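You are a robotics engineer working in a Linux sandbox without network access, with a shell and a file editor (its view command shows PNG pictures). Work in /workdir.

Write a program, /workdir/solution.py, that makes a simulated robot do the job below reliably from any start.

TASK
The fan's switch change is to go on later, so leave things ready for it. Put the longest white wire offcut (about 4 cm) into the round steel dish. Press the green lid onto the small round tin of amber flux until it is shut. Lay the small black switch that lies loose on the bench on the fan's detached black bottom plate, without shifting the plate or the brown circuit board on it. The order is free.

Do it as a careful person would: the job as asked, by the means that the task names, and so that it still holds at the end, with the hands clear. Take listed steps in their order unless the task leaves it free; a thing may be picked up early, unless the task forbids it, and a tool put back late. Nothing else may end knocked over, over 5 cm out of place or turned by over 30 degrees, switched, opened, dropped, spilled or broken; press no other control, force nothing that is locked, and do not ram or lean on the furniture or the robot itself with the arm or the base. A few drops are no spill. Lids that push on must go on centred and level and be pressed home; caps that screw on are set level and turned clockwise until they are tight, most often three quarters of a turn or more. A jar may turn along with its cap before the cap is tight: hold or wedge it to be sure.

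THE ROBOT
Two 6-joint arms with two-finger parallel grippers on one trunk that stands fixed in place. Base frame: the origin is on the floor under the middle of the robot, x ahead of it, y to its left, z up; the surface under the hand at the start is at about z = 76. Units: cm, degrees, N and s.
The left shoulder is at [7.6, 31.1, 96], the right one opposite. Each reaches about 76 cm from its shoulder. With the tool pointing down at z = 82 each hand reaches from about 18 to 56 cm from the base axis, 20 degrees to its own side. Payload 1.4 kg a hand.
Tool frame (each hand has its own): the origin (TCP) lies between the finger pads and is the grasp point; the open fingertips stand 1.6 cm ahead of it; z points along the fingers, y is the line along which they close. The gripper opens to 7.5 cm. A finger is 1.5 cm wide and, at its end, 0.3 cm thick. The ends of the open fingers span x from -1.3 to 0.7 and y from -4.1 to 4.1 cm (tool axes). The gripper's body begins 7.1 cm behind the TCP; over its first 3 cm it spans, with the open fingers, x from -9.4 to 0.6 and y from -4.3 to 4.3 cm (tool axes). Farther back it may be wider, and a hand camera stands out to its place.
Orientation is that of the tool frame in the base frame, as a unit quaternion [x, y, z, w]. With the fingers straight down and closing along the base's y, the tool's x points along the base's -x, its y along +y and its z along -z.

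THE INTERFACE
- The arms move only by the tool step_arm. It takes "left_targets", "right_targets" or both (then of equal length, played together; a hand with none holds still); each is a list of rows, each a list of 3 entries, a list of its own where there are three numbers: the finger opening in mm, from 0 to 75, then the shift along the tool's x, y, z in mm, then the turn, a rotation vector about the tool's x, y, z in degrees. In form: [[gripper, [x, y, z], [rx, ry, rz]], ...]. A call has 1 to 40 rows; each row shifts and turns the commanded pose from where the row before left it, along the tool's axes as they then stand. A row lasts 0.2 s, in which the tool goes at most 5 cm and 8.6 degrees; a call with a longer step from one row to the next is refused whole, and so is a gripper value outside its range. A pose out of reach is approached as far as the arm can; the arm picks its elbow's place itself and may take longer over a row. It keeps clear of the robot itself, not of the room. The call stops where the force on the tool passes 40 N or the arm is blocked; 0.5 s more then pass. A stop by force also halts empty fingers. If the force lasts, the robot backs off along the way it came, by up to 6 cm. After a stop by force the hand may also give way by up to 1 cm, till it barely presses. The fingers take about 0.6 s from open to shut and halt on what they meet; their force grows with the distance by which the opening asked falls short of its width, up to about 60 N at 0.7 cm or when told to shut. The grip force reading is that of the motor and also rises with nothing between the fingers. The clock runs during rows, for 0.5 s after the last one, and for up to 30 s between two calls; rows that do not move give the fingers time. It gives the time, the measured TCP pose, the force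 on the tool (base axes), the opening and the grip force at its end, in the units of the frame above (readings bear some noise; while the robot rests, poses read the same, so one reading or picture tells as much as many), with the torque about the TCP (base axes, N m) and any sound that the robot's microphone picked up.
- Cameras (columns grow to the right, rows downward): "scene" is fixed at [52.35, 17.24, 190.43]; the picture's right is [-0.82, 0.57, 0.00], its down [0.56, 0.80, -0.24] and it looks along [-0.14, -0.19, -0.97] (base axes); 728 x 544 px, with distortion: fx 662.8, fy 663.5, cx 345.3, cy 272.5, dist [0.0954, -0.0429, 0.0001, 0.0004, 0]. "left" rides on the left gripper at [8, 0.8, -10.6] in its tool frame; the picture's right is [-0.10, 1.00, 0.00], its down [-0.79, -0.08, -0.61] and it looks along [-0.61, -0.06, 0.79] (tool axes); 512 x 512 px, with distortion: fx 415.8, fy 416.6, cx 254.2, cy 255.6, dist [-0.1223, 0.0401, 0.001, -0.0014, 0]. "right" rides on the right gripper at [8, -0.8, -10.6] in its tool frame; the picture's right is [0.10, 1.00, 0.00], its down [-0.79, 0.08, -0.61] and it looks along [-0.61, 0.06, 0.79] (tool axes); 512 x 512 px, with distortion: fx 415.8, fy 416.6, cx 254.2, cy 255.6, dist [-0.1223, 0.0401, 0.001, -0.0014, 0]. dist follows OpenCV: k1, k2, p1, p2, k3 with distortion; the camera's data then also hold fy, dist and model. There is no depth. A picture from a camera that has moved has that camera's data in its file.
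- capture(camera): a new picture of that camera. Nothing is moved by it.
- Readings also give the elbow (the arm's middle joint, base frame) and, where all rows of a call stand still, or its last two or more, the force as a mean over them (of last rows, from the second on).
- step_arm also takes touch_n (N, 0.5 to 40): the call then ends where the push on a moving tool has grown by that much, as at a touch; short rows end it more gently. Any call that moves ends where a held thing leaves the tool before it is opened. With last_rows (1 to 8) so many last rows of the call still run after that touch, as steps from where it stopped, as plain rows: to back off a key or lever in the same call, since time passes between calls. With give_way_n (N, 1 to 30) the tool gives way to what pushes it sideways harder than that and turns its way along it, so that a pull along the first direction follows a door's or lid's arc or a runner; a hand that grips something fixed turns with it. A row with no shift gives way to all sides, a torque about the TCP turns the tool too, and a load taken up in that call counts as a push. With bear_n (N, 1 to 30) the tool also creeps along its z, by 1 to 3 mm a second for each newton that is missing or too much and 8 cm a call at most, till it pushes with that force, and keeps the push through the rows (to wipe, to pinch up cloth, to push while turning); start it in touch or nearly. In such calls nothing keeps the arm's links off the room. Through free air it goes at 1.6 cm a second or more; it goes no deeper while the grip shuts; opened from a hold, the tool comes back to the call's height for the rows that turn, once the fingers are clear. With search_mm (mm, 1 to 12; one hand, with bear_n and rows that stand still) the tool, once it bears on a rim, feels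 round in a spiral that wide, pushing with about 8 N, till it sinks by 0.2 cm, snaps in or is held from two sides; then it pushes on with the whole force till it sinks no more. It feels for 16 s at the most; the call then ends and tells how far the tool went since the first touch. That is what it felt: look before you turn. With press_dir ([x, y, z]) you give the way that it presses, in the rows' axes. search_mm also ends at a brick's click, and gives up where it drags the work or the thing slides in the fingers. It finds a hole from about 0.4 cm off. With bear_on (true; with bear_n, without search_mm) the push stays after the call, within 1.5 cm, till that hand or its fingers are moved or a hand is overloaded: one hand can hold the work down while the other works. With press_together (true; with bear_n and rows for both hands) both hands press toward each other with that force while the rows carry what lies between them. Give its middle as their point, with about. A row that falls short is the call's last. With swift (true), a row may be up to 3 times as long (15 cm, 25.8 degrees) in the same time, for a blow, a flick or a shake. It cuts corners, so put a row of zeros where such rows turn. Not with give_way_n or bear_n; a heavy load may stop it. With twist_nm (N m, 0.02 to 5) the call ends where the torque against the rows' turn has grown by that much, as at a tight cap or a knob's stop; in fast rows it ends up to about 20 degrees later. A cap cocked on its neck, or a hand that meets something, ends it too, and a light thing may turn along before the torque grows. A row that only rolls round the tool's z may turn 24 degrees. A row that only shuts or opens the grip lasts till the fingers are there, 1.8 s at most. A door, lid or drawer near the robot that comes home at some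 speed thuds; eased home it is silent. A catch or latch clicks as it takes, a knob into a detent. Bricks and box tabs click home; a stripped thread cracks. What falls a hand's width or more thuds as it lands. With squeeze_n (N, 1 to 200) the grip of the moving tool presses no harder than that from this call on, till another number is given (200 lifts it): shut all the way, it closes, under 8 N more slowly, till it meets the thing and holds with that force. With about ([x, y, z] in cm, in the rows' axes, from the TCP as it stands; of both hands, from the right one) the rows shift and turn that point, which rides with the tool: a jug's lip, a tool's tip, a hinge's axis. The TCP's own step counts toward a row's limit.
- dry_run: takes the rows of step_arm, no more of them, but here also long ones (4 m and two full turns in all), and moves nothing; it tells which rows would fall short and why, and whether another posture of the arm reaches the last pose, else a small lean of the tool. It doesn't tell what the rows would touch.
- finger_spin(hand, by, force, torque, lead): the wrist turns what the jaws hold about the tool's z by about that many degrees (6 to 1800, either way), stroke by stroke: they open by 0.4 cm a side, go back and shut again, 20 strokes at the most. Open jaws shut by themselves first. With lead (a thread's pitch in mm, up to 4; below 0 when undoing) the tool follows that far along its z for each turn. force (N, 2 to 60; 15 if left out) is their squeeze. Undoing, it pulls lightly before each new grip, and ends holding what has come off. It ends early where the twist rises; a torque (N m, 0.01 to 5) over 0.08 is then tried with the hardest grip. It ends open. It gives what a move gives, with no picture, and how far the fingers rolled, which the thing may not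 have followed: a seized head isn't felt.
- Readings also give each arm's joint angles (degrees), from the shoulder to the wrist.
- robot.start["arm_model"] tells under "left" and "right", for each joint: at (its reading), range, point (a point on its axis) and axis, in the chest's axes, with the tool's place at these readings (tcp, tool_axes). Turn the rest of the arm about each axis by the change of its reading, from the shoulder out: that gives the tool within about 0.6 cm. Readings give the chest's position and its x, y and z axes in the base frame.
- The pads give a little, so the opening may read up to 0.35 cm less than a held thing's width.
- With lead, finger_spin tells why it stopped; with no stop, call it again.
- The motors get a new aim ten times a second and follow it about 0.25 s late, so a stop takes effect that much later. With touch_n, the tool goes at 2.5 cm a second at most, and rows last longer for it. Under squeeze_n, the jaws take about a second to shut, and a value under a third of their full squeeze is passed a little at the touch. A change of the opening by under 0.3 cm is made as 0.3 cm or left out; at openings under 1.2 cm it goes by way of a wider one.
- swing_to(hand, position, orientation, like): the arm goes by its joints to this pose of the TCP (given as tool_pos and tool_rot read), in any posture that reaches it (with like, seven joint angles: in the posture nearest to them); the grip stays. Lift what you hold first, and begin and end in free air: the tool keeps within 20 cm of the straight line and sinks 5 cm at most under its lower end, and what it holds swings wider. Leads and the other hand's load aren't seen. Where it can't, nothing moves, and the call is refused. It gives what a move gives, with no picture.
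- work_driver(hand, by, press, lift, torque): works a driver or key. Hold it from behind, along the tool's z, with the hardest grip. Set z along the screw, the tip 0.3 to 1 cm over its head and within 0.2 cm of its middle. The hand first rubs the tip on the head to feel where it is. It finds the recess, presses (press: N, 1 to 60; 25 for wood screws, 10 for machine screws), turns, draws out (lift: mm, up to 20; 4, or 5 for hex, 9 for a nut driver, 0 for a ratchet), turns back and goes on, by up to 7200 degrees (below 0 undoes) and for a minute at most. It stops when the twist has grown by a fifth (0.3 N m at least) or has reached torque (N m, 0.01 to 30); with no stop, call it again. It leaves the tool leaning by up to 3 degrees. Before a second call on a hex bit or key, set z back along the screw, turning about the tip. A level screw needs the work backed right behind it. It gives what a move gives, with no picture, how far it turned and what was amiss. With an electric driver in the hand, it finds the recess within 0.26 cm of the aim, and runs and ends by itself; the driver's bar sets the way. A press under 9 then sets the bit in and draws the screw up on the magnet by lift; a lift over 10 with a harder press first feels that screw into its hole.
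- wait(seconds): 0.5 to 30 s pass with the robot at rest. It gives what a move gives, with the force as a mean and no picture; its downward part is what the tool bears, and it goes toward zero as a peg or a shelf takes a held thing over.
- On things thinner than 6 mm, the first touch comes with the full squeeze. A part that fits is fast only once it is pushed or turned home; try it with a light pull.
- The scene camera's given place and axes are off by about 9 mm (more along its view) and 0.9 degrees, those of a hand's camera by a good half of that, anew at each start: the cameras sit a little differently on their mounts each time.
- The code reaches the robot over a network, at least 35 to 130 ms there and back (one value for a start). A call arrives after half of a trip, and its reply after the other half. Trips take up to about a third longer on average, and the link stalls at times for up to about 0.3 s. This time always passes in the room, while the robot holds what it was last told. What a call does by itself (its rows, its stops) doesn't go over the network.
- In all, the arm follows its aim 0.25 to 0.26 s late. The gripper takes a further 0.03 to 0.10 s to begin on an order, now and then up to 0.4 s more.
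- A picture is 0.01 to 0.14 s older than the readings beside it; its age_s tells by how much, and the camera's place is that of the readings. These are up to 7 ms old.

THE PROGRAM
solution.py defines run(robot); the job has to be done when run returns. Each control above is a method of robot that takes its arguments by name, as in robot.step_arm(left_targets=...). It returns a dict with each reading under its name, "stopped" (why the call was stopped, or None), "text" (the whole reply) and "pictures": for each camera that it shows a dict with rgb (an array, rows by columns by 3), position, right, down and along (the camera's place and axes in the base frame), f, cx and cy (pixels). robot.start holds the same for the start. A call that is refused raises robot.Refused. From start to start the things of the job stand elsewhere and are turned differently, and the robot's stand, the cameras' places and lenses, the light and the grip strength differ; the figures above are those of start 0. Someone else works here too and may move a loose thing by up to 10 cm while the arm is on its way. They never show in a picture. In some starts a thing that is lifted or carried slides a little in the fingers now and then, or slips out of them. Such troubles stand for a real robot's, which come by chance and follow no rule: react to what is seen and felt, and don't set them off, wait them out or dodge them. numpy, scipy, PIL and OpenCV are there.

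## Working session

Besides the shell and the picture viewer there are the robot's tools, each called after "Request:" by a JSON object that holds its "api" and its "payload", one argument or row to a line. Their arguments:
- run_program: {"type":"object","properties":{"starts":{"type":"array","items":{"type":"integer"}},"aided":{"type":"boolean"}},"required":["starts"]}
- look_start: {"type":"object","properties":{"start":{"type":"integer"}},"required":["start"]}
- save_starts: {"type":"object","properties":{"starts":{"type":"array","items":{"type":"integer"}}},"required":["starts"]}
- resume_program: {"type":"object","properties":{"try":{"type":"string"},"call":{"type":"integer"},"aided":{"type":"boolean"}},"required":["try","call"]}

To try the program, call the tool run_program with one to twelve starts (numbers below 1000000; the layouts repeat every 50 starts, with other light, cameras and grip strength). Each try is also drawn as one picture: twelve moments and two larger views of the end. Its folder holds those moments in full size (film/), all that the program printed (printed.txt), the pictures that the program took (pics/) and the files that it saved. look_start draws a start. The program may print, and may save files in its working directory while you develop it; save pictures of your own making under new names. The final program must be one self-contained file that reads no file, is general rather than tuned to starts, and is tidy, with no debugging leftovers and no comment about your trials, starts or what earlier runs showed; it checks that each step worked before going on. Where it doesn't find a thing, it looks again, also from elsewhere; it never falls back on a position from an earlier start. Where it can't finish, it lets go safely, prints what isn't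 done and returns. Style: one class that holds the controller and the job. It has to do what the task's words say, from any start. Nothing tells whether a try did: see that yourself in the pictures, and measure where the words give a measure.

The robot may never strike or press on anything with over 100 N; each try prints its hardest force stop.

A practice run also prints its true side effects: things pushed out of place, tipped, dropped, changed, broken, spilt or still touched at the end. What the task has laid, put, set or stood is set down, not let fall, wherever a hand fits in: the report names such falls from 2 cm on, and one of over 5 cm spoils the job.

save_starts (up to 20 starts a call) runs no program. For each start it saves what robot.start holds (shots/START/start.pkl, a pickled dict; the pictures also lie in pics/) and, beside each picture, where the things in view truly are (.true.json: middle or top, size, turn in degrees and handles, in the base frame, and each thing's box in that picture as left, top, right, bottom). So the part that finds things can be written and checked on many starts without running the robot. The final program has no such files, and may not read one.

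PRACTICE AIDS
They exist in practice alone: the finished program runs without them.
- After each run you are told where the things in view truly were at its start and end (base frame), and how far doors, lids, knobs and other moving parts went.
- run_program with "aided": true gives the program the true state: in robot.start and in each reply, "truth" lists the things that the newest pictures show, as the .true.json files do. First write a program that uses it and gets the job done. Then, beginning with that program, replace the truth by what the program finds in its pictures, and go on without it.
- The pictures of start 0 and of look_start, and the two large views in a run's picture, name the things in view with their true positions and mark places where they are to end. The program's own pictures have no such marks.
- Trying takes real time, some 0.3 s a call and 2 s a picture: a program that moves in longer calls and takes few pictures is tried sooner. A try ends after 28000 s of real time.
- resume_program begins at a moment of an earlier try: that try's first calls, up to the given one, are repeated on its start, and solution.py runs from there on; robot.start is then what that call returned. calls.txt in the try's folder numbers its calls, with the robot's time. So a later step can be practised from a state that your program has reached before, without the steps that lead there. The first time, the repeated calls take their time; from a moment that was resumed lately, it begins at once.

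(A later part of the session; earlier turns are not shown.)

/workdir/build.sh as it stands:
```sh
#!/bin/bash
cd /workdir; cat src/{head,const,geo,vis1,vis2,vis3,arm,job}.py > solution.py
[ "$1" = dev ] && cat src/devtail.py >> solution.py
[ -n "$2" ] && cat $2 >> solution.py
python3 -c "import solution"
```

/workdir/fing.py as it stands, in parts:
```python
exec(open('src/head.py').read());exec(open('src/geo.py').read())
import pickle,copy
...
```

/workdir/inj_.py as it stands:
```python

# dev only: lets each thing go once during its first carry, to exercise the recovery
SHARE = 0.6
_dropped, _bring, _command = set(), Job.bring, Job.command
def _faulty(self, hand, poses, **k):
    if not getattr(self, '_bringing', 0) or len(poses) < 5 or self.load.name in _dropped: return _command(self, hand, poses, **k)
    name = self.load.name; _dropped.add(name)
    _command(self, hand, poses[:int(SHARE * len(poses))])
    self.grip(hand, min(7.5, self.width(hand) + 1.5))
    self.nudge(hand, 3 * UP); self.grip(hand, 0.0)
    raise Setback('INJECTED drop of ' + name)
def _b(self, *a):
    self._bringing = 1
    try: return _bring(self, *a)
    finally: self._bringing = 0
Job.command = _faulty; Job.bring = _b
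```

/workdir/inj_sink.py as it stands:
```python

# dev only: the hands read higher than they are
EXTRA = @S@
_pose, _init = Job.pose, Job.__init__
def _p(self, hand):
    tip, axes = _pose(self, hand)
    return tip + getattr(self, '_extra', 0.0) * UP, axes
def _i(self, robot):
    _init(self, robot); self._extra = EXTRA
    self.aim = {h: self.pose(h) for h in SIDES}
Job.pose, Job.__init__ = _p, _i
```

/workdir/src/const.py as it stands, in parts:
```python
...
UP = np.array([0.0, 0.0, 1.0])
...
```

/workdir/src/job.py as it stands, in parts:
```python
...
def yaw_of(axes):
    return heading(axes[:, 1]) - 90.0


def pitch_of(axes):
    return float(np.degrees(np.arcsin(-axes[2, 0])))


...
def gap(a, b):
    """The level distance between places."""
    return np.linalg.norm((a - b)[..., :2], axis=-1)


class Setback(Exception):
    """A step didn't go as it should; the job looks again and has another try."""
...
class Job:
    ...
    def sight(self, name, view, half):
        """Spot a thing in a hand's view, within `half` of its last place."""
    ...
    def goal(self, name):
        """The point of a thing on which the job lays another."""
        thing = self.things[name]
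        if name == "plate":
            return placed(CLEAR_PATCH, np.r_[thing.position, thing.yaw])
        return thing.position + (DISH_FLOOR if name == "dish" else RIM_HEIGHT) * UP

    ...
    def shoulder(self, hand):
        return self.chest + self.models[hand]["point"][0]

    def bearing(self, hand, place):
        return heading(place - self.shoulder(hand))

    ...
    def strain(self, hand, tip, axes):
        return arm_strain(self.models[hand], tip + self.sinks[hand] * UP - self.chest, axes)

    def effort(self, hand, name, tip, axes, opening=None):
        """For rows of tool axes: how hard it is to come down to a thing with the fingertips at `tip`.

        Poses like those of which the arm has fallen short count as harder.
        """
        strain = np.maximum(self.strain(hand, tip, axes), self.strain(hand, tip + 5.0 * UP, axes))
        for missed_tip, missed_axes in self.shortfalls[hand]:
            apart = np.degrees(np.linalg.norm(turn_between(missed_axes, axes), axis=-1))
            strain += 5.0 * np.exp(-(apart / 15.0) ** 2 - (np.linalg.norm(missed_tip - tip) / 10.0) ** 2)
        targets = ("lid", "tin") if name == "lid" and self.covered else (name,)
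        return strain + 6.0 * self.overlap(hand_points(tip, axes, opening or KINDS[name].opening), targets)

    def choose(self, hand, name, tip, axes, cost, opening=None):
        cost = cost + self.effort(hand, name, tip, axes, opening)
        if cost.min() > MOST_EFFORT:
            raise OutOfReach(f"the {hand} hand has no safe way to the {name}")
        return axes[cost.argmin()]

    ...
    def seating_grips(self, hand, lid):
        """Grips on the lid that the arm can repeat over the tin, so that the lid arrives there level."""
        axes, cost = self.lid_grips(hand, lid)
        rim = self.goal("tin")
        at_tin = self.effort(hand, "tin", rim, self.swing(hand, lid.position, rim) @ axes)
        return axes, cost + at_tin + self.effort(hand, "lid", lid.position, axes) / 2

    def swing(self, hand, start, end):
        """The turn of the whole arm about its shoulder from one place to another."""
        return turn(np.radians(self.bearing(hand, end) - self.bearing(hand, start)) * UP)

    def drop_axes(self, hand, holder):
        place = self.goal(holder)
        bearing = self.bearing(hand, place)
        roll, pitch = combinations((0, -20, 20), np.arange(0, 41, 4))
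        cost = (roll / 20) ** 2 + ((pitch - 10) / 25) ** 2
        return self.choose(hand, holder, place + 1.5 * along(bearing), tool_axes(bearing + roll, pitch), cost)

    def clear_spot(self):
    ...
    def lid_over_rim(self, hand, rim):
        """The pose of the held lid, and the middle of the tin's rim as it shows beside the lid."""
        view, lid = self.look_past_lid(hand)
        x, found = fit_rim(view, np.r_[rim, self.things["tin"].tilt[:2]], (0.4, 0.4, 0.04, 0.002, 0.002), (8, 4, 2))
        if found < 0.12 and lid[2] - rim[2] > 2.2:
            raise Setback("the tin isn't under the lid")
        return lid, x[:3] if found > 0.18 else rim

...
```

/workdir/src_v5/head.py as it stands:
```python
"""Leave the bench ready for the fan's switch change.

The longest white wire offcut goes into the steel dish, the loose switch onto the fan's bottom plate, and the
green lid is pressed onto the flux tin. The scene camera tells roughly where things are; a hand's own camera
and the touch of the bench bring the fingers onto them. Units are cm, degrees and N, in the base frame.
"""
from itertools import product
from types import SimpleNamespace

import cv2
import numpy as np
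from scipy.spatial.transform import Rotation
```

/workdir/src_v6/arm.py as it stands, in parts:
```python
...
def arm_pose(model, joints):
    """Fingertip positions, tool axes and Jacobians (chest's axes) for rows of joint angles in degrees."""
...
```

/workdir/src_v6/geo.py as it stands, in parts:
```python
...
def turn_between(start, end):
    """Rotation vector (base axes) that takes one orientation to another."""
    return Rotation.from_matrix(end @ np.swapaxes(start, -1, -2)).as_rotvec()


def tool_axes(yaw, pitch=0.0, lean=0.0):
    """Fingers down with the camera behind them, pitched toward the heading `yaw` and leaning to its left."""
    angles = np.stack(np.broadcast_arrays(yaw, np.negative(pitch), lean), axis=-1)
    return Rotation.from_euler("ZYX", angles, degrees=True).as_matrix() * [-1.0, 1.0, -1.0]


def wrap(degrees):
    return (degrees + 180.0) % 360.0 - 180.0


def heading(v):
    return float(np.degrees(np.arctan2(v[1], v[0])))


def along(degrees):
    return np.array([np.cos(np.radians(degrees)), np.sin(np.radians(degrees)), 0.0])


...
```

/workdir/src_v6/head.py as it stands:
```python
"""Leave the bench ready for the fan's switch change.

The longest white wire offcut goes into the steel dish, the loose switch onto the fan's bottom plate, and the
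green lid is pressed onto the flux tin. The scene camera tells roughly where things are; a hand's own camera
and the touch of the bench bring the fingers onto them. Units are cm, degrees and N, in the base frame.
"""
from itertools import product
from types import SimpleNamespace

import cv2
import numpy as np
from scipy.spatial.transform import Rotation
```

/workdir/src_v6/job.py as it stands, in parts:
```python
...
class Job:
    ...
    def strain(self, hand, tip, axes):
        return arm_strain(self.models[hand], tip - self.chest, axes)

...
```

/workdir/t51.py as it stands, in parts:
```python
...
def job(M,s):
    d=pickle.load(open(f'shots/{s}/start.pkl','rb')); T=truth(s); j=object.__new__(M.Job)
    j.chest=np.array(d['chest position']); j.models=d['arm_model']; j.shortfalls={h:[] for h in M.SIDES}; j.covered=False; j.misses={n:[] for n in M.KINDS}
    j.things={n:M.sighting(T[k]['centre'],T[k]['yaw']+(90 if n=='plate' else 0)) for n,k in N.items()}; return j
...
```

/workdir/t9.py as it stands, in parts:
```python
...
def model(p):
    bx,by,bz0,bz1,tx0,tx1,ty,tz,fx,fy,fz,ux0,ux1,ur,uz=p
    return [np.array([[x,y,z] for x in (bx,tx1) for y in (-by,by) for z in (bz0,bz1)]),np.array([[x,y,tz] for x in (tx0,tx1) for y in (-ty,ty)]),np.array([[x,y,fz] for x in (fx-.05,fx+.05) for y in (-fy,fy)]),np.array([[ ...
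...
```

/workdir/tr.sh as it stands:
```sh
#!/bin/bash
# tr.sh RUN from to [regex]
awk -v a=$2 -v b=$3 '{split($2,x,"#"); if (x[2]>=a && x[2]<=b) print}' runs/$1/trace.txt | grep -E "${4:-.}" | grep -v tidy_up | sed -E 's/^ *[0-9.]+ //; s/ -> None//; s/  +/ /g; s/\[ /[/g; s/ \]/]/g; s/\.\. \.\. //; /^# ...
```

```bash
cd /workdir && cat t51.py; cat t45.py | head -20
```

```text
import pickle,numpy as np,sys
import solution as S, final_candidate as O
from t48 import truth,N
from multiprocessing import Pool
def job(M,s):
    d=pickle.load(open(f'shots/{s}/start.pkl','rb')); T=truth(s); j=object.__new__(M.Job)
    j.chest=np.array(d['chest position']); j.models=d['arm_model']; j.shortfalls={h:[] for h in M.SIDES}; j.covered=False; j.misses={n:[] for n in M.KINDS}
    j.things={n:M.sighting(T[k]['centre'],T[k]['yaw']+(90 if n=='plate' else 0)) for n,k in N.items()}; return j
def best(M,j,hand,n):
    th=j.things[n]; axes,cost=getattr(j,n+'_grips')(hand,th); c=cost+j.effort(hand,n,th.position,axes); i=c.argmin()
    return round(c[i],1),round(M.yaw_of(axes[i])),round(M.pitch_of(axes[i]))
def lay(s):
    out=[]
    for hand,n in(('left','wire'),('right','switch'),('right','lid'),('left','lid')):
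        a,b=(best(M,job(M,s),hand,n) for M in(O,S))
        if a!=b: out.append((s,hand,n,a,b))
    return out
def near(a):
    n,hand,d=a; r=[]
    for M in(O,S):
        j=job(M,0); ok=[]
        for ly in(0,5,8):
            x=-((10.2+d)**4-ly**4)**.25
            for yaw in range(0,360 if n=='switch' else 180,30):
                j.things[n]=M.sighting(M.placed([x,ly,0],np.r_[j.things['plate'].position,22]),yaw); ok.append(best(M,j,hand,n)[0]<15)
        r.append(round(np.mean(ok),2))
    return n,d,r
if __name__=='__main__':
    with Pool() as P:
        for o in sum(P.map(lay,range(50)),[]): print(*o)
        print(P.map(near,[(n,h,d) for n,h in(('wire','right'),('switch','right')) for d in(1,2,3,4)]))
import sys, glob, json, numpy as np, cv2
from PIL import Image
import solution as S
def load(p):
    d=json.load(open(p[:-4]+'.json')); d=d.get('camera',d) if 'position' not in d else d
    d['rgb']=np.array(Image.open(p).convert('RGB')); return d
for run in (sys.argv[1:] if __name__=="__main__" else []):
    print(run)
    ref=None
    for p in sorted(glob.glob(run+'/pics/*_scene.png')):
        v=S.make_view(load(p)); f=S.find_plate(v,*S.FAR_AREA)
        print(p[-13:], [(s.position.round(2), s.yaw, round(s.score,2)) for s in f], 'wire', [s.position.round(1) for s in S.find_wire(v,*S.NEAR_AREA)[:2]], 'sw', [s.position.round(1) for s in S.find_switch(v,*S.NEAR_AREA)[:2]])
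    # film frames: difference to first in plate region
    fs=sorted(glob.glob(run+'/film/*.png')); print([f.split('/')[-1] for f in fs], Image.open(fs[0]).size)
```

```bash
cd /workdir && cat src_v6/{head,const,geo,vis1,vis2,vis3,arm,job}.py > old_v6.py && python3 - <<'EOF'
p='src/job.py'; s=open(p).read()
def rep(a,b,n=1):
    global s
    assert s.count(a)==n,(a,s.count(a)); s=s.replace(a,b)
rep('''tip + self.sinks[hand] * UP - self.chest''','''tip - self.chest''')
rep('''    def effort(self, hand, name, tip, axes, opening=None):
        """For rows of tool axes: how hard it is to come down to a thing with the fingertips at `tip`.

        Poses like those of which the arm has fallen short count as harder.
        """
        strain = np.maximum(self.strain(hand, tip, axes), self.strain(hand, tip + 5.0 * UP, axes))
''','''    def effort(self, hand, name, tip, axes, opening=None, spare=0.0):
        """For rows of tool axes: how hard it is to come down to a thing with the fingertips at `tip`.

        The arm has to have some reach to `spare`. Poses like those of which it has fallen short count as harder.
        """
        above = tip + 5.0 * UP + spare * along(self.bearing(hand, tip))
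        strain = np.maximum(self.strain(hand, tip, axes), self.strain(hand, above, axes))
''')
rep('''self.swing(hand, lid.position, rim) @ axes)''','''self.swing(hand, lid.position, rim) @ axes, spare=3.0)''')
rep('''    def drop_axes(self, hand, holder):
''','''    def drop_axes(self, hand, holder):
        """How to hold the hand over the dish or the plate, whose place is known only roughly as yet."""
''')
rep('''        cost = (roll / 20) ** 2 + ((pitch - 10) / 25) ** 2
        return self.choose(hand, holder, place + 1.5 * along(bearing), tool_axes(bearing + roll, pitch), cost)
''','''        axes, cost = tool_axes(bearing + roll, pitch), (roll / 20) ** 2 + ((pitch - 10) / 25) ** 2
        for doubt in (1.5, 0.0):
            with suppress(OutOfReach):
                return self.choose(hand, holder, place + doubt * along(bearing), axes, cost)
        return self.choose(hand, holder, place - 1.5 * along(bearing), axes, cost)
''')
rep('''            raise Setback("the tin isn't under the lid")
''','''            self.sight("tin", view, 2.5)
            return lid, self.goal("tin")
''')
open(p,'w').write(s)
p='src/head.py'; s=open(p).read()
rep('from itertools','from contextlib import suppress\nfrom itertools')
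open(p,'w').write(s)
EOF
./build.sh; cat > t59.py <<'EOF'
import numpy as np, solution as S, old_v6 as O
from t51 import job
from multiprocessing import Pool
def elbow(model,tip,axes):
    axes=axes[None]; shoulder,wrist=np.array(model["point"])[[0,4]]
    joints=np.tile(np.array(model["at"],float),(1,1)); joints[:,0]+=model["axis"][0][2]*S.wrap(S.heading(tip-shoulder)-S.heading(wrist-shoulder)); joints[:,-1]=0
    low,high=np.transpose(model["range"])
    for _ in range(40):
        tips,now,J=S.arm_pose(model,joints); e=np.hstack([tip-tips,20*S.turn_between(now,axes)])[...,None]; A=np.swapaxes(J,1,2)
        st=np.degrees(np.linalg.solve(A@J+np.eye(7),A@e)[...,0]); joints=np.clip(joints+st/np.maximum(np.abs(st).max(axis=1,keepdims=True)/25,1),low,high)
    return round(joints[0,3])
def plan(M,s):
    j=job(M,s); j.sinks={h:0 for h in M.SIDES}; lid=j.things['lid']; tin=j.things['tin'].position
    hand=min(M.SIDES,key=lambda side:M.gap(j.shoulder(side),tin)/4+min(j.seating_grips(side,lid)[1].min(),15))
    axes,cost=j.seating_grips(hand,lid); c=cost+j.effort(hand,'lid',lid.position,axes); i=c.argmin()
    A=j.swing(hand,lid.position,tin)@axes[i]
    return hand,round(c[i],1),round(M.yaw_of(axes[i])),round(M.pitch_of(axes[i])),'elbow',elbow(j.models[hand],j.goal('tin')+3.6*M.UP-j.chest,A),elbow(j.models[hand],lid.position+2*M.UP-j.chest,axes[i])
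def f(s): return s,plan(O,s),plan(S,s)
if __name__=='__main__':
    with Pool() as P: R=P.map(f,range(50))
    for s,a,b in R:
        if a[0]!=b[0] or a[2:4]!=b[2:4] or min(b[5:])<60: print(s,*a,'|',*b)
EOF
python3 t59.py
```

```text
5 left 1.7 -57 15 elbow 136 49 | left 1.7 -57 15 elbow 136 49
7 left 0.2 -81 5 elbow 126 58 | left 0.2 -81 5 elbow 126 58
8 right 0.1 16 0 elbow 55 103 | right 0.2 16 5 elbow 67 110
12 left 5.2 -88 25 elbow 149 47 | left 5.2 -88 25 elbow 149 47
15 left 0.1 -53 5 elbow 61 73 | left 0.3 -53 10 elbow 72 82
21 right 0.0 29 0 elbow 65 119 | right 0.1 29 5 elbow 75 125
26 left 1.0 -67 15 elbow 102 50 | left 1.0 -67 15 elbow 102 50
27 left 0.1 -44 5 elbow 55 72 | left 0.4 -44 10 elbow 67 81
28 left 1.0 -58 5 elbow 132 47 | left 1.0 -58 5 elbow 132 47
30 left 0.4 -65 10 elbow 119 57 | left 0.4 -65 10 elbow 119 57
31 left 0.0 -36 0 elbow 100 56 | left 0.0 -36 0 elbow 100 56
33 left 4.4 -55 30 elbow 134 44 | left 4.4 -55 30 elbow 134 44
34 right 0.1 20 5 elbow 53 107 | right 0.6 20 10 elbow 65 114
35 left 1.0 -60 15 elbow 112 51 | left 1.0 -60 15 elbow 112 51
36 left 0.3 -57 10 elbow 66 58 | left 0.5 -57 10 elbow 66 58
38 left 0.4 -66 10 elbow 116 54 | left 0.4 -66 10 elbow 116 54
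40 left 2.3 -56 20 elbow 138 57 | left 2.3 -56 20 elbow 138 57
42 left 0.3 -47 5 elbow 103 50 | left 0.3 -47 5 elbow 103 50
46 left 5.0 -84 0 elbow 126 48 | left 5.0 -84 0 elbow 126 48
48 left 2.3 -55 25 elbow 117 51 | left 2.3 -55 25 elbow 117 51
```

```bash
cd /workdir && sed 's/@S@/1.9/' inj_sink.py > inj_.py && ./build.sh dev inj_.py
```

```text
(no output)
```

Request:
{"api": "run_program", "payload": {
  "starts": [0,19,45,112],
  "aided": true
}}

```text
start 0: the program ran to its end; ended at 204 s after 200 calls; force stops 0; side effects: none; picture: runs/038_start0/film.png
truly, at the start (base frame, cm): white wire offcut middle [39.1, 17.7, 76.2], turned -112.0 degrees; screw dish middle [55.0, 22.0, 78.1], turned -90.0 degrees; flux tin lid middle [33.8, -19.1, 76.4], turned 85.0 degrees; flux tin middle [24.2, 2.9, 76.9], turned 129.0 degrees; new power switch middle [43.8, -2.9, 76.7], turned 127.0 degrees; fan bottom plate middle [60.4, -11.4, 78.7], turned -68.0 degrees; new power switch button middle [42.8, -1.6, 76.4], slid to -0.0 (shut 0.0, open 0.3); torch charging plug middle [28.8, -35.1, 79.7], turned -90.0 degrees; torch slider middle [23.1, -35.5, 79.2], slid to 0.0 (shut 0.0, open 0.7); red meter lead middle [50.3, 40.4, 76.3]; yellow torch middle [24.9, -35.5, 77.5], turned -90.0 degrees; black meter lead middle [52.5, 58.3, 76.3]; voltmeter dial middle [58.6, 50.0, 79.3], turned to 0.0 degrees (shut 0.0, open 90.0); worn power switch button middle [58.1, -22.8, 80.7], slid to -0.0 (shut 0.0, open 0.3); soldering iron switch middle [24.9, -43.5, 80.0], turned to -12.0 degrees (shut -12.0, open 12.0); worn power switch middle [58.9, -21.4, 80.5], turned -118.0 degrees
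truly, at the end (base frame, cm): white wire offcut middle [54.1, 22.5, 77.6], turned 167.0 degrees; screw dish middle [55.0, 22.0, 78.1], turned -90.0 degrees; flux tin lid middle [24.2, 2.9, 77.6], turned 126.0 degrees; new power switch middle [55.4, -8.3, 80.7], turned 30.0 degrees; fan bottom plate middle [60.4, -11.4, 78.7], turned -68.0 degrees; soldering iron plug middle [25.3, -50.8, 81.0], turned -90.0 degrees; soldering iron switch middle [24.9, -43.5, 80.0], turned to -12.0 degrees (shut -12.0, open 12.0); power strip plug middle [34.3, -50.8, 81.0], turned -90.0 degrees; power strip switch middle [34.1, -43.5, 80.0], turned to 12.0 degrees (shut -12.0, open 12.0); torch charging plug middle [28.8, -35.1, 79.7], turned -90.0 degrees; torch slider middle [23.1, -35.5, 79.2], slid to 0.0 (shut 0.0, open 0.7); yellow torch middle [24.9, -35.5, 77.5], turned -90.0 degrees; power strip cord middle [44.5, -43.5, 79.0]; red meter lead middle [50.3, 40.4, 76.3]; soldering iron cord middle [36.4, -54.6, 66.2]; charger lead middle [51.5, -36.1, 77.8]
truly, parts that move: new power switch button slides from 0 (shut) to 3 (open) mm: -0 at the start, -0 to -0 on the way, -0 at the end; torch slider slides from 0 (shut) to 7 (open) mm: 0 at the start, 0 to 0 on the way, 0 at the end; voltmeter dial turns from 0 (shut) to 90 (open) degrees: 0 at the start, 0 to 0 on the way, 0 at the end; worn power switch button slides from 0 (shut) to 3 (open) mm: -0 at the start, -0 to -0 on the way, -0 at the end; soldering iron switch turns from -12 (shut) to 12 (open) degrees: -12 at the start, -12 to -12 on the way, -12 at the end; power strip switch turns from -12 (shut) to 12 (open) degrees: 12 at the start, 12 to 12 on the way, 12 at the end; night lamp slider slides from 0 (shut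) to 5 (open) mm: 0 at the start, 0 to 0 on the way, 0 at the end
Done.
[] t 204.1 calls 201 real 214

start 19: the program ran to its end; ended at 285 s after 220 calls; force stops 0; side effects: none; picture: runs/038_start19/film.png
truly, at the start (base frame, cm): white wire offcut middle [51.3, 12.7, 76.2], turned 10.0 degrees; screw dish middle [60.0, 22.0, 78.1], turned -90.0 degrees; flux tin lid middle [44.8, -5.4, 76.4], turned -97.0 degrees; flux tin middle [28.3, 0.0, 76.9], turned -119.0 degrees; new power switch middle [40.2, -23.1, 76.7], turned -76.0 degrees; fan bottom plate middle [65.4, -11.4, 78.7], turned -68.0 degrees; new power switch button middle [40.6, -24.7, 76.4], slid to -0.0 (shut 0.0, open 0.3); torch charging plug middle [33.8, -35.1, 79.7], turned -90.0 degrees; torch slider middle [28.1, -35.5, 79.2], slid to 0.0 (shut 0.0, open 0.7); yellow torch middle [29.9, -35.5, 77.5], turned -90.0 degrees; soldering iron switch middle [29.9, -43.5, 80.0], turned to -12.0 degrees (shut -12.0, open 12.0); red meter lead middle [55.3, 40.4, 76.3]; power strip switch middle [39.0, -43.5, 80.0], turned to 12.0 degrees (shut -12.0, open 12.0); worn power switch button middle [63.1, -22.8, 80.7], slid to -0.0 (shut 0.0, open 0.3); worn power switch middle [63.9, -21.4, 80.5], turned -118.0 degrees; red battery connector middle [66.1, -12.2, 80.7], turned -68.0 degrees
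truly, at the end (base frame, cm): white wire offcut middle [51.3, 12.7, 76.2], turned 10.0 degrees; screw dish middle [60.0, 22.0, 78.1], turned -90.0 degrees; flux tin lid middle [28.3, 0.0, 77.6], turned -74.0 degrees; flux tin middle [28.3, 0.0, 76.9], turned -117.0 degrees; new power switch middle [60.9, -8.0, 80.7], turned -158.0 degrees; fan bottom plate middle [65.4, -11.4, 78.7], turned -68.0 degrees; soldering iron plug middle [30.3, -50.8, 81.0], turned -90.0 degrees; soldering iron switch middle [29.9, -43.5, 80.0], turned to -12.0 degrees (shut -12.0, open 12.0); power strip plug middle [39.3, -50.8, 81.0], turned -90.0 degrees; torch slider middle [28.1, -35.5, 79.2], slid to 0.0 (shut 0.0, open 0.7); power strip switch middle [39.0, -43.5, 80.0], turned to 12.0 degrees (shut -12.0, open 12.0); torch charging plug middle [33.8, -35.1, 79.7], turned -90.0 degrees; yellow torch middle [29.9, -35.5, 77.5], turned -90.0 degrees; power strip cord middle [49.5, -43.5, 79.0]; soldering iron cord middle [41.4, -54.6, 66.2]; red meter lead middle [55.3, 40.4, 76.3]
truly, parts that move: new power switch button slides from 0 (shut) to 3 (open) mm: -0 at the start, -0 to -0 on the way, -0 at the end; torch slider slides from 0 (shut) to 7 (open) mm: 0 at the start, 0 to 0 on the way, 0 at the end; soldering iron switch turns from -12 (shut) to 12 (open) degrees: -12 at the start, -12 to -12 on the way, -12 at the end; power strip switch turns from -12 (shut) to 12 (open) degrees: 12 at the start, 12 to 12 on the way, 12 at the end; worn power switch button slides from 0 (shut) to 3 (open) mm: -0 at the start, -0 to -0 on the way, -0 at the end; fan speed slider slides from 0 (shut) to 5 (open) mm: 0 at the start, 0 to 0 on the way, 0 at the end; night lamp slider slides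 from 0 (shut) to 5 (open) mm: 0 at the start, 0 to 0 on the way, 0 at the end
Not done: the white wire offcut is not in the dish (the wire isn't where it was)
["6:the wire isn't where it was", "12:the switch isn't where it was", "99:the wire isn't where it was", "109:the switch isn't where it was", "115:the wire isn't where it was", "186:the wire isn't where it was", "192:the wire isn't where it was", "198:the wire isn't where it was", "211:the wire isn't where it was", "217:the wire isn't where it was"] t 284.5 calls 221 real 293

start 45: the program ran to its end; ended at 226 s after 206 calls; force stops 0; side effects: none; picture: runs/038_start45/film.png
truly, at the start (base frame, cm): white wire offcut middle [48.4, 6.1, 76.2], turned 89.0 degrees; screw dish middle [55.0, 22.0, 78.1], turned -90.0 degrees; flux tin lid middle [34.3, -9.9, 76.4], turned -48.0 degrees; flux tin middle [34.9, 4.9, 76.9], turned -171.0 degrees; new power switch middle [36.0, -2.2, 76.7], turned -91.0 degrees; fan bottom plate middle [60.4, -11.4, 78.7], turned -68.0 degrees; new power switch button middle [36.0, -3.8, 76.4], slid to -0.0 (shut 0.0, open 0.3); torch charging plug middle [28.8, -35.1, 79.7], turned -90.0 degrees; torch slider middle [23.1, -35.5, 79.2], slid to 0.0 (shut 0.0, open 0.7); yellow torch middle [24.9, -35.5, 77.5], turned -90.0 degrees; worn power switch button middle [58.1, -22.8, 80.7], slid to -0.0 (shut 0.0, open 0.3); worn power switch middle [58.9, -21.4, 80.5], turned -118.0 degrees; red battery connector middle [61.1, -12.2, 80.7], turned -68.0 degrees; red battery wire middle [62.3, -11.0, 81.5]; black battery wire middle [61.1, -8.9, 79.6]; teal cross screwdriver middle [64.3, 16.2, 77.4], turned 38.0 degrees
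truly, at the end (base frame, cm): white wire offcut middle [55.1, 22.3, 77.6], turned 169.0 degrees; screw dish middle [55.0, 22.0, 78.1], turned -90.0 degrees; flux tin lid middle [34.9, 4.9, 77.6], turned -41.0 degrees; flux tin middle [34.9, 4.9, 76.9], turned -172.0 degrees; new power switch middle [56.2, -8.3, 80.7], turned -156.0 degrees; fan bottom plate middle [60.4, -11.4, 78.7], turned -68.0 degrees; soldering iron plug middle [25.3, -50.8, 81.0], turned -90.0 degrees; soldering iron switch middle [24.9, -43.5, 80.0], turned to -12.0 degrees (shut -12.0, open 12.0); power strip plug middle [34.3, -50.8, 81.0], turned -90.0 degrees; power strip switch middle [34.0, -43.5, 80.0], turned to 12.0 degrees (shut -12.0, open 12.0); torch charging plug middle [28.8, -35.1, 79.7], turned -90.0 degrees; torch slider middle [23.1, -35.5, 79.2], slid to 0.0 (shut 0.0, open 0.7); yellow torch middle [24.9, -35.5, 77.5], turned -90.0 degrees; power strip cord middle [44.5, -43.5, 79.0]; red meter lead middle [50.3, 40.4, 76.3]; soldering iron cord middle [36.4, -54.6, 66.2]
truly, parts that move: new power switch button slides from 0 (shut) to 3 (open) mm: -0 at the start, -0 to -0 on the way, -0 at the end; torch slider slides from 0 (shut) to 7 (open) mm: 0 at the start, 0 to 0 on the way, 0 at the end; worn power switch button slides from 0 (shut) to 3 (open) mm: -0 at the start, -0 to -0 on the way, -0 at the end; soldering iron switch turns from -12 (shut) to 12 (open) degrees: -12 at the start, -12 to -12 on the way, -12 at the end; power strip switch turns from -12 (shut) to 12 (open) degrees: 12 at the start, 12 to 12 on the way, 12 at the end; night lamp slider slides from 0 (shut) to 5 (open) mm: 0 at the start, 0 to 0 on the way, 0 at the end
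Done.
["6:the wire isn't where it was"] t 225.8 calls 207 real 231

start 112: the program ran to its end; ended at 573 s after 522 calls; force stops 0; side effects: none; picture: runs/038_start112/film.png
truly, at the start (base frame, cm): white wire offcut middle [44.4, 1.7, 76.2], turned -119.0 degrees; screw dish middle [55.0, 22.0, 78.1], turned -90.0 degrees; flux tin lid middle [36.4, -18.1, 76.4], turned 6.0 degrees; flux tin middle [23.6, 13.6, 76.9], turned -114.0 degrees; new power switch middle [40.1, -23.9, 76.7], turned 100.0 degrees; fan bottom plate middle [60.4, -11.4, 78.7], turned -68.0 degrees; new power switch button middle [39.8, -22.3, 76.4], slid to -0.0 (shut 0.0, open 0.3); torch charging plug middle [28.8, -35.1, 79.7], turned -90.0 degrees; yellow torch middle [24.9, -35.5, 77.5], turned -90.0 degrees; soldering iron switch middle [24.9, -43.5, 80.0], turned to -12.0 degrees (shut -12.0, open 12.0); power strip switch middle [34.0, -43.5, 80.0], turned to 12.0 degrees (shut -12.0, open 12.0); worn power switch button middle [58.1, -22.8, 80.7], slid to -0.0 (shut 0.0, open 0.3); worn power switch middle [58.9, -21.4, 80.5], turned -118.0 degrees; charger lead middle [51.5, -36.1, 77.8]; power strip cord middle [44.5, -43.5, 79.0]; fan speed slider middle [60.5, -21.9, 81.2], slid to 0.0 (shut 0.0, open 0.5)
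truly, at the end (base frame, cm): white wire offcut middle [53.9, 22.3, 77.6], turned -9.0 degrees; screw dish middle [55.0, 22.0, 78.1], turned -90.0 degrees; flux tin lid middle [22.7, 13.6, 77.6], turned 72.0 degrees; flux tin middle [22.7, 13.6, 76.9], turned -108.0 degrees; new power switch middle [54.7, -8.8, 80.7], turned 29.0 degrees; fan bottom plate middle [60.4, -11.4, 78.7], turned -68.0 degrees; soldering iron plug middle [25.3, -50.8, 81.0], turned -90.0 degrees; soldering iron switch middle [24.9, -43.5, 80.0], turned to -12.0 degrees (shut -12.0, open 12.0); power strip plug middle [34.3, -50.8, 81.0], turned -90.0 degrees; power strip switch middle [34.0, -43.5, 80.0], turned to 12.0 degrees (shut -12.0, open 12.0); torch charging plug middle [28.8, -35.1, 79.7], turned -90.0 degrees; torch slider middle [23.1, -35.5, 79.2], slid to 0.0 (shut 0.0, open 0.7); yellow torch middle [24.9, -35.5, 77.5], turned -90.0 degrees; power strip cord middle [44.5, -43.5, 79.0]; red meter lead middle [50.3, 40.4, 76.3]; soldering iron cord middle [36.4, -54.6, 66.2]
truly, parts that move: new power switch button slides from 0 (shut) to 3 (open) mm: -0 at the start, -0 to -0 on the way, -0 at the end; soldering iron switch turns from -12 (shut) to 12 (open) degrees: -12 at the start, -12 to -12 on the way, -12 at the end; power strip switch turns from -12 (shut) to 12 (open) degrees: 12 at the start, 12 to 12 on the way, 12 at the end; worn power switch button slides from 0 (shut) to 3 (open) mm: -0 at the start, -0 to -0 on the way, -0 at the end; fan speed slider slides from 0 (shut) to 5 (open) mm: 0 at the start, 0 to 0 on the way, 0 at the end; torch slider slides from 0 (shut) to 7 (open) mm: 0 at the start, 0 to 0 on the way, 0 at the end; night lamp slider slides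 from 0 (shut) to 5 (open) mm: 0 at the start, 0 to 0 on the way, 0 at the end; voltmeter dial turns from 0 (shut) to 90 (open) degrees: 0 at the start, 0 to 0 on the way, 0 at the end
Done.
["10:the wire isn't where it was", '181:the right arm fell short', '268:the hand met something on its way down', '313:the hand met something on its way down', '362:the hand met something on its way down', '410:the hand met something on its way down', '453:stopped in row 7 (left hand): the held thing '] t 572.7 calls 523 real 530
```

```bash
cd /workdir && ./tr.sh 038_start19 0 220 'XX|survey|search|choose left wire' 260 | cut -c1-260 | sed -E 's/plate.*(wire \[)/\1/'; ./tr.sh 038_start45 0 20 . 260 | sed -E 's/plate.*(wire \[)/\1/'
```

```text
#3 survey wire [51.55 13.17 76.] y-171 s0.60; switch [24.25 11. 76.] y0 s0.13
#3 choose left wire [51.55 13.17 85.] -> <-20,20,0>
#6 XX sight Setback("the wire isn't where it was")
#9 survey wire [51.59 13.18 76.] y-171 s0.60; switch [24.25 11. 76.] y0 s0.13
#12 XX sight Setback("the switch isn't where it was")
#15 survey wire [25.56 1.02 76.] y86 s0.39; switch [40.3 -22.45 76.] y0 s0.12
#96 survey wire [46.2 -0.6 76.] y0 s0.00; switch [40.15 -22.45 76.] y0 s0.11
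#96 choose left wire [46.2 -0.6 85.] -> <-37,20,-0>
#99 XX sight Setback("the wire isn't where it was")
#102 survey wire [46.2 -0.6 76.] y0 s0.00; switch [40.15 -22.45 76.] y0 s0.11
#109 XX sight Setback("the switch isn't where it was")
#112 survey wire [46.2 -0.6 76.] y0 s0.00; switch [43.4 -14.6 76.] y0 s0.00
#112 choose left wire [46.2 -0.6 85.] -> <-37,20,-0>
#115 XX sight Setback("the wire isn't where it was")
#118 survey wire [51.56 13.18 76.] y-171 s0.60; switch [43.4 -14.6 76.] y0 s0.00
#176 survey wire [51.56 13.18 76.] y-172 s0.60
#183 search wire 
#183 choose left wire [52.7 11.93 85.] -> <-21,20,0>
#186 XX sight Setback("the wire isn't where it was")
#189 survey wire [46.2 -0.6 76.] y0 s0.00
#192 XX sight Setback("the wire isn't where it was")
#195 survey wire [46.2 -0.6 76.] y0 s0.00
#195 choose left wire [46.2 -0.6 85.] -> <-37,20,-0>
#198 XX sight Setback("the wire isn't where it was")
#201 survey wire [51.54 13.17 76.] y-171 s0.60
#208 search wire 
#208 choose left wire [52.71 12.04 85.] -> <-21,20,0>
#211 XX sight Setback("the wire isn't where it was")
#214 survey wire [46.2 -0.6 76.] y0 s0.00
#217 XX sight Setback("the wire isn't where it was")
#220 survey wire [46.2 -0.6 76.] y0 s0.00
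#3 survey wire [47.79 4.96 76.] y89 s0.42; switch [35.2 -3.7 76.] y0 s0.14
#3 choose left wire [47.79 4.96 85.] -> <-31,20,0>
#6 XX sight Setback("the wire isn't where it was")
#9 survey wire [47.79 4.96 76.] y89 s0.42; switch [35.2 -3.7 76.] y0 s0.14
#9 choose right switch [35.2 -3.7 85.] -> <42,0,0>
#12 sight switch view 7.00 -> [36.89 -1.64 76.] y-95 s0.61 TRUE [36.0, -2.2, 76.7] y-91.0 t16
#12 choose right plate [57.44 -6.78 80.] -> <24,28,0>
#12 choose right switch [36.89 -1.64 76.] -> <85,22,0>
#14 sight switch view 3.50 -> [35.62 -0.3 76.] y-95 s0.52 TRUE [36.0, -2.2, 76.7] y-91.0 t16
#16 sight switch view 2.50 -> [35.39 -0.03 76.] y-95 s0.56 TRUE [36.0, -2.2, 76.7] y-91.0 t16
#18 sight switch view 2.50 -> [35.62 0.11 76.] y-95 s0.52 TRUE [36.0, -2.2, 76.7] y-91.0 t16
```

```bash
cd /workdir && ./tr.sh 038_start112 120 522 'lower|sight tin|XX|pick|release|lid_over|press|choose' 230 | cut -c1-230
```

```text
#124 lower right [22.98 14.56 78.95] 1.20 -> True tip [23.1 14.8 78.82] lag 1.54 w 5.83 F 4.8 sink 1.81 TRUE lid-tin [0.2 0.4 1.2] t12
#131 lid_over_rim right [22.75 14.48 78.6] -> [22.64 14.35 82.07 -0.09 0.13] [22.75 14.48 78.6] tip [22.8 14.56 82.39] lag 0.25 w 5.83 F 0.5 sink 1.81 TRUE lid-tin [0.4 1. 4.7] t8 askew 9.1
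#133 lid_over_rim right [22.75 14.48 78.6] -> [22.72 14.58 81.27 0.05 0.06] [22.18 13.77 78.65] tip [22.84 14.67 81.66] lag -0.48 w 5.83 F -1.5 sink 1.81 TRUE lid-tin [0.4 1. 3.9] t1 askew 0.9
#135 lid_over_rim right [22.18 13.77 78.65] -> [22.11 13.72 80.53 0.04 0.06] [22.29 13.7 78.67] tip [22.24 13.82 80.93] lag -0.64 w 5.83 F -1.0 sink 1.81 TRUE lid-tin [-0.2 0.1 3.1] t1 askew 0.9
#144 lower right [22.49 13.71 79.06] 1.20 -> True tip [22.46 13.74 80.18] lag 0.86 w 5.83 F 0.7 sink 1.81 TRUE lid-tin [-0.2 0.2 2.5] t1
#147 release right tip [22.51 13.42 83.42] lag -0.39 w 7.22 F -2.3 sink 1.81 TRUE lid-tin [-0.4 0.1 1.2] t12
#163 lower right [21.94 14.02 79.68] 1.50 -> True tip [21.96 14.17 79.75] lag 1.87 w 0.00 F 3.9 sink 1.81 TRUE lid-tin [-0.4 0.2 1.2] t12
#181 XX press_lid Setback('the right arm fell short')
#184 choose left wire [36. -6.4 85.] -> <-50,10,0>
#187 choose left wire [38.94 -4.85 76.] -> <-125,8,0>
#198 lower left [36.32 -4.99 76.] 2.60 -> True tip [36.78 -5.16 78.23] lag 2.18 w 2.00 F 7.9 sink 0.00 TRUE lid-tin [-0.2 0.2 1.1] t10
#213 lower left [36.74 -3.4 76.] 2.60 -> True tip [36.77 -3.48 76.17] lag 1.37 w 1.97 F 6.4 sink 2.05 TRUE lid-tin [-0.2 0.2 1.1] t10
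#217 pick left wire .. tip [36.66 -3.12 78.35] lag -0.83 w 0.32 F -1.8 sink 2.10
#217 choose left dish [56.81 19.45 77.5] -> <-12,16,0>
#232 lower left [54.36 22.16 77.5] 2.60 -> True tip [54.31 22.14 77.86] lag 1.43 w 0.32 F 5.5 sink 2.10 TRUE lid-tin [-0.2 0.2 1.1] t10
#235 release left tip [53.76 22.25 80.07] lag -0.86 w 1.74 F -1.5 sink 2.10 TRUE lid-tin [-0.2 0.2 1.1] t10
#240 choose left lid [21. 8.8 85.] -> <-55,-0,0>
#243 choose left lid [23.22 11.79 79.48] -> <-2,9,-7>
#257 lower left [23.44 12.36 79.62] 0.00 -> False tip [23.38 12.38 79.63] lag 0.23 w 7.51 F 2.3 sink 0.00 TRUE lid-tin [-0.2 0.2 1.1] t10
#260 pick left lid .. tip [23.13 12.6 82.32] lag -0.30 w 5.80 F -2.6 sink 0.00
#268 XX lower Setback('the hand met something on its way down')
#279 lower left [23.38 12.38 79.63] 2.60 -> True tip [23.4 12.42 80.29] lag 0.81 w 5.71 F 10.9 sink 0.00 TRUE lid-tin [0.4 -0.3 1.8] t8
#282 release left tip [22.99 12.65 83.56] lag -0.42 w 7.10 F -4.4 sink 0.00 TRUE lid-tin [3.2 -2.2 0.5] t21
#285 choose left lid [23.6 7. 85.] -> <-53,-0,0>
#288 choose left lid [25.52 9.99 78.79] -> <-45,-19,-4>
#302 lower left [25.36 10.74 78.59] 0.00 -> False tip [25.37 10.72 78.64] lag 0.33 w 7.51 F 1.4 sink 0.00 TRUE lid-tin [3.2 -2.2 0.5] t21
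#305 pick left lid .. tip [25.13 11.05 81.06] lag -0.58 w 5.83 F -1.4 sink 0.00
#313 XX lower Setback('the hand met something on its way down')
#329 lower left [25.37 10.72 78.64] 2.60 -> True tip [25.51 10.65 78.28] lag 0.84 w 5.83 F 5.0 sink 0.00
#332 release left tip [25.21 10.96 81.3] lag -0.64 w 7.25 F -2.7 sink 0.00
#335 choose left lid [23.8 6.8 85.] -> <-52,-0,0>
#338 choose left lid [25.79 9.77 78.74] -> <-45,-19,-4>
#352 lower left [25.6 10.49 78.57] 0.00 -> False tip [25.56 10.62 78.53] lag 0.21 w 7.51 F 1.8 sink 0.00
#355 pick left lid .. tip [25.3 10.85 80.97] lag -0.55 w 5.83 F -2.1 sink 0.00
#362 XX lower Setback('the hand met something on its way down')
#377 lower left [25.56 10.62 78.53] 2.60 -> True tip [25.64 10.54 78.46] lag 0.90 w 5.83 F 6.6 sink 0.00
#380 release left tip [25.36 10.87 81.43] lag -0.63 w 7.22 F -2.2 sink 0.00
#383 choose left lid [23.8 6.8 85.] -> <-52,-0,0>
#386 choose left lid [25.87 9.75 78.78] -> <-45,-19,-4>
#400 lower left [25.68 10.43 78.62] 0.00 -> False tip [25.75 10.48 78.64] lag 0.30 w 7.51 F 1.7 sink 0.00
#403 pick left lid .. tip [25.52 10.81 81.04] lag -0.60 w 5.83 F -1.8 sink 0.00
#410 XX lower Setback('the hand met something on its way down')
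#426 lower left [25.75 10.48 78.64] 2.60 -> True tip [25.9 10.46 78.33] lag 0.91 w 5.74 F 6.1 sink 0.00
#429 release left tip [25.56 10.82 81.39] lag -0.53 w 7.13 F -2.8 sink 0.00
#432 choose left lid [24. 6.8 85.] -> <-52,-0,0>
#435 choose left lid [25.99 9.72 78.76] -> <-45,-18,-4>
#449 lower left [25.82 10.47 78.58] 0.00 -> False tip [25.79 10.47 78.55] lag 0.23 w 7.51 F 1.5 sink 0.00
#452 pick left lid .. tip [25.44 10.86 80.92] lag -0.63 w 5.74 F -3.0 sink 0.00
#453 XX carry Setback('stopped in row 7 (left hand): the held thing left the tool; the commanded pose is now the measured one')
#457 choose left lid [32.2 -2.6 85.] -> <-51,10,0>
#460 choose left lid [34.06 -0.1 78.13] -> <-77,3,1>
#477 lower left [33.85 0.32 77.98] 2.60 -> True tip [33.89 0.27 78.16] lag 1.14 w 7.48 F 5.5 sink 0.00
#481 pick left lid .. tip [33.6 0.46 78.32] lag -0.86 w 5.77 F -1.7 sink 2.04
#483 sight tin view 5.00 -> [22.29 12.26 75.64] y0 s0.71 t[-0.59 -0.69] TRUE [22.7, 13.6, 76.9] y-108.0 t0
#486 lid_over_rim left [22.29 12.26 77.44] -> [22.31 12.25 81.25 -0.01 -0.04] [22.35 12.35 77.43] tip [22.35 12.23 81.66] lag -0.11 w 5.77 F -0.8 sink 2.04 TRUE lid-tin [0. -0.3 5.1] t1 askew 1.6
#489 lid_over_rim left [22.35 12.35 77.43] -> [22.34 12.38 80.14 -0.02 -0.05] [22.34 12.36 77.42] tip [22.38 12.36 80.54] lag 0.09 w 5.77 F 3.0 sink 2.04 TRUE lid-tin [0. -0.1 4.] t0 askew 2.3
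#491 lid_over_rim left [22.34 12.36 77.42] -> [22.43 12.39 79.61 -0.03 -0.06] [22.34 12.42 77.41] tip [22.47 12.35 79.98] lag 0.18 w 5.77 F 1.5 sink 2.04 TRUE lid-tin [0.1 -0.1 3.4] t0 askew 2.7
#501 lower left [22.36 12.39 77.78] 1.20 -> True tip [22.4 12.39 77.78] lag 0.48 w 5.74 F 7.1 sink 2.04 TRUE lid-tin [0. 0. 1.3] t3
#504 release left tip [22.12 12.83 81.38] lag -0.42 w 7.16 F -2.1 sink 2.04 TRUE lid-tin [0. 0. 1.1] t6
#515 lower left [22.42 11.95 78.02] 1.50 -> True tip [22.43 11.9 78.2] lag 0.74 w 0.00 F 6.6 sink 2.04 TRUE lid-tin [0. 0. 1.1] t6
#519 press_lid left tip [22.44 12.13 80.84] lag -0.49 w 0.00 F -1.7 sink 2.04 TRUE lid-tin [0. 0. 0.7] t0
```

```bash
cd /workdir && cat t50.py | head -40; ./tr.sh 038_start112 80 124 'choose|sight tin|lid_over' 230; cat > t60.py <<'EOF'
import glob,re,numpy as np
def vec(s): return np.array([float(x) for x in s.split()])
R=[]
for run in sorted(glob.glob('runs/0*')):
    if int(run[5:8])<15: continue
    try: L=open(run+'/trace.txt').read()
    except: continue
    for m in re.finditer(r'lower (\w+) \[([^\]]*)\] 1.20 -> (\w+) tip \[([^\]]*)\] lag (\S+) w \S+ F (\S+)(.*)',L):
        R.append((round(vec(m[4])[2]-vec(m[2])[2],2),m[3],m[5],m[6],m[7][-45:],run))
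print(len(R),np.percentile([r[0] for r in R],[0,10,50,90,97]))
for r in sorted(R)[-7:]: print(*r)
EOF
python3 t60.py
```

```text
import sys, glob, pickle, numpy as np, re, importlib.util
from multiprocessing import Pool
import cv2; cv2.setNumThreads(1)
import solution as S, final_candidate as O
from t45 import load
from t48 import truth, cases
import dev
def one(c):
    s,p=c; v=S.make_view(load(p)); tr=np.array(truth(s)['white wire offcut']['centre'])
    new=S.find_wire(v,*S.NEAR_AREA)
    return [(S.gap(f.position,tr)<5, round(f.score,2), round(max(n.score for n in new if S.gap(n.position,f.position)<.01),2), f.position[:2].round(1).tolist(), p) for f in O.find_wire(v,*S.NEAR_AREA)]
def hand(run):
    out=[]
    for i,l in dev.calls(run,r'sight wire view 7.00 -> \['):
        pos=np.array([float(x) for x in re.search(r'-> \[([^\]]*)\]',l)[1].split()])
        try: v=dev.call_view(run,i)
        except Exception as e: continue
        new=S.find_wire(v,pos,5)
        out+=[(round(f.score,2), round(max(n.score for n in new if S.gap(n.position,f.position)<.01),2),run,i) for f in O.find_wire(v,pos,5) if S.gap(f.position,pos)<1]
    return out
if __name__=='__main__':
    with Pool() as P: R=sum(P.map(one,cases()),[]); H=sum(P.map(hand,[r for r in dev.runs('0*') if int(r[:3])>=13]),[])
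    T=[r for r in R if r[0]]; print('scene true, changed:',[r[1:] for r in T if r[2]<r[1]-.01])
    m,h=S.NEAR_AREA; prom=lambda r:r[2]*np.exp(-np.linalg.norm(np.maximum(np.abs(np.array(r[3])-m)-0.75*h,0))/6)
    print('false in parked pictures'); [print(round(prom(r),2),*r[1:]) for r in sorted([r for r in R if not r[0] and 'runs' in r[4]],key=lambda r:-prom(r))[:8]]
    print(len(H),'hand; changed',[r for r in H if r[1]<r[0]-.01],'lowest',sorted(H,key=lambda r:r[1])[:4])
    v=S.make_view(load('runs/028_start45/pics/008_left.png')); print([[(f.position.round(1),round(f.score,2)) for f in M.find_wire(v,np.array([48,-11.7,76]),9)] for M in (O,S)])
#100 sight tin view 5.00 -> [22.37 14.61 76.81] y0 s0.84 t[2.92 2.39] TRUE [23.6, 13.6, 76.9] y-114.0 t0
#103 lid_over_rim right [22.37 14.61 78.61] -> [22.37 14.56 81.62 -0.02 0.04] [22.52 14.44 78.6] tip [22.51 14.77 81.96] lag -0.55 w 5.83 F -0.8 sink 1.81 TRUE lid-tin [-0.2 0.4 4.2] t3 askew 4.2
#107 lid_over_rim right [22.52 14.44 78.6] -> [22.51 14.51 81.44 0.06 0.04] [22.75 14.39 78.59] tip [22.67 14.71 81.77] lag -0.23 w 5.83 F -0.6 sink 1.81 TRUE lid-tin [-0.3 0.4 4.] t2 askew 0.4
#110 lid_over_rim right [22.75 14.39 78.59] -> [22.81 14.46 80.66 0.08 0.04] [22.75 14.48 78.6] tip [22.95 14.65 81.02] lag 0.24 w 5.83 F 0.2 sink 1.81 TRUE lid-tin [0. 0.3 3.2] t2 askew 1.5
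75 [-1.29  -0.682 -0.18   0.48   1.349]
0.65 True 0.73 1.4  TRUE lid-tin [ 0.  -0.1  2. ] t1 runs/026_start107
1.09 True 2.18 5.5  TRUE lid-tin [0.6 1.1 1.5] t5 runs/020_start34
1.12 True 0.86 0.7  sink 1.81 TRUE lid-tin [-0.2  0.2  2.5] t1 runs/038_start112
1.31 True 0.81 2.1  TRUE lid-tin [0.1 0.  2.7] t0 runs/025_start107
1.36 True 0.94 1.8  TRUE lid-tin [0.  0.  2.7] t1 runs/024_start7
1.4 True 2.05 2.1  runs/021_start57
1.55 True 1.07 1.4  runs/023_start157
```

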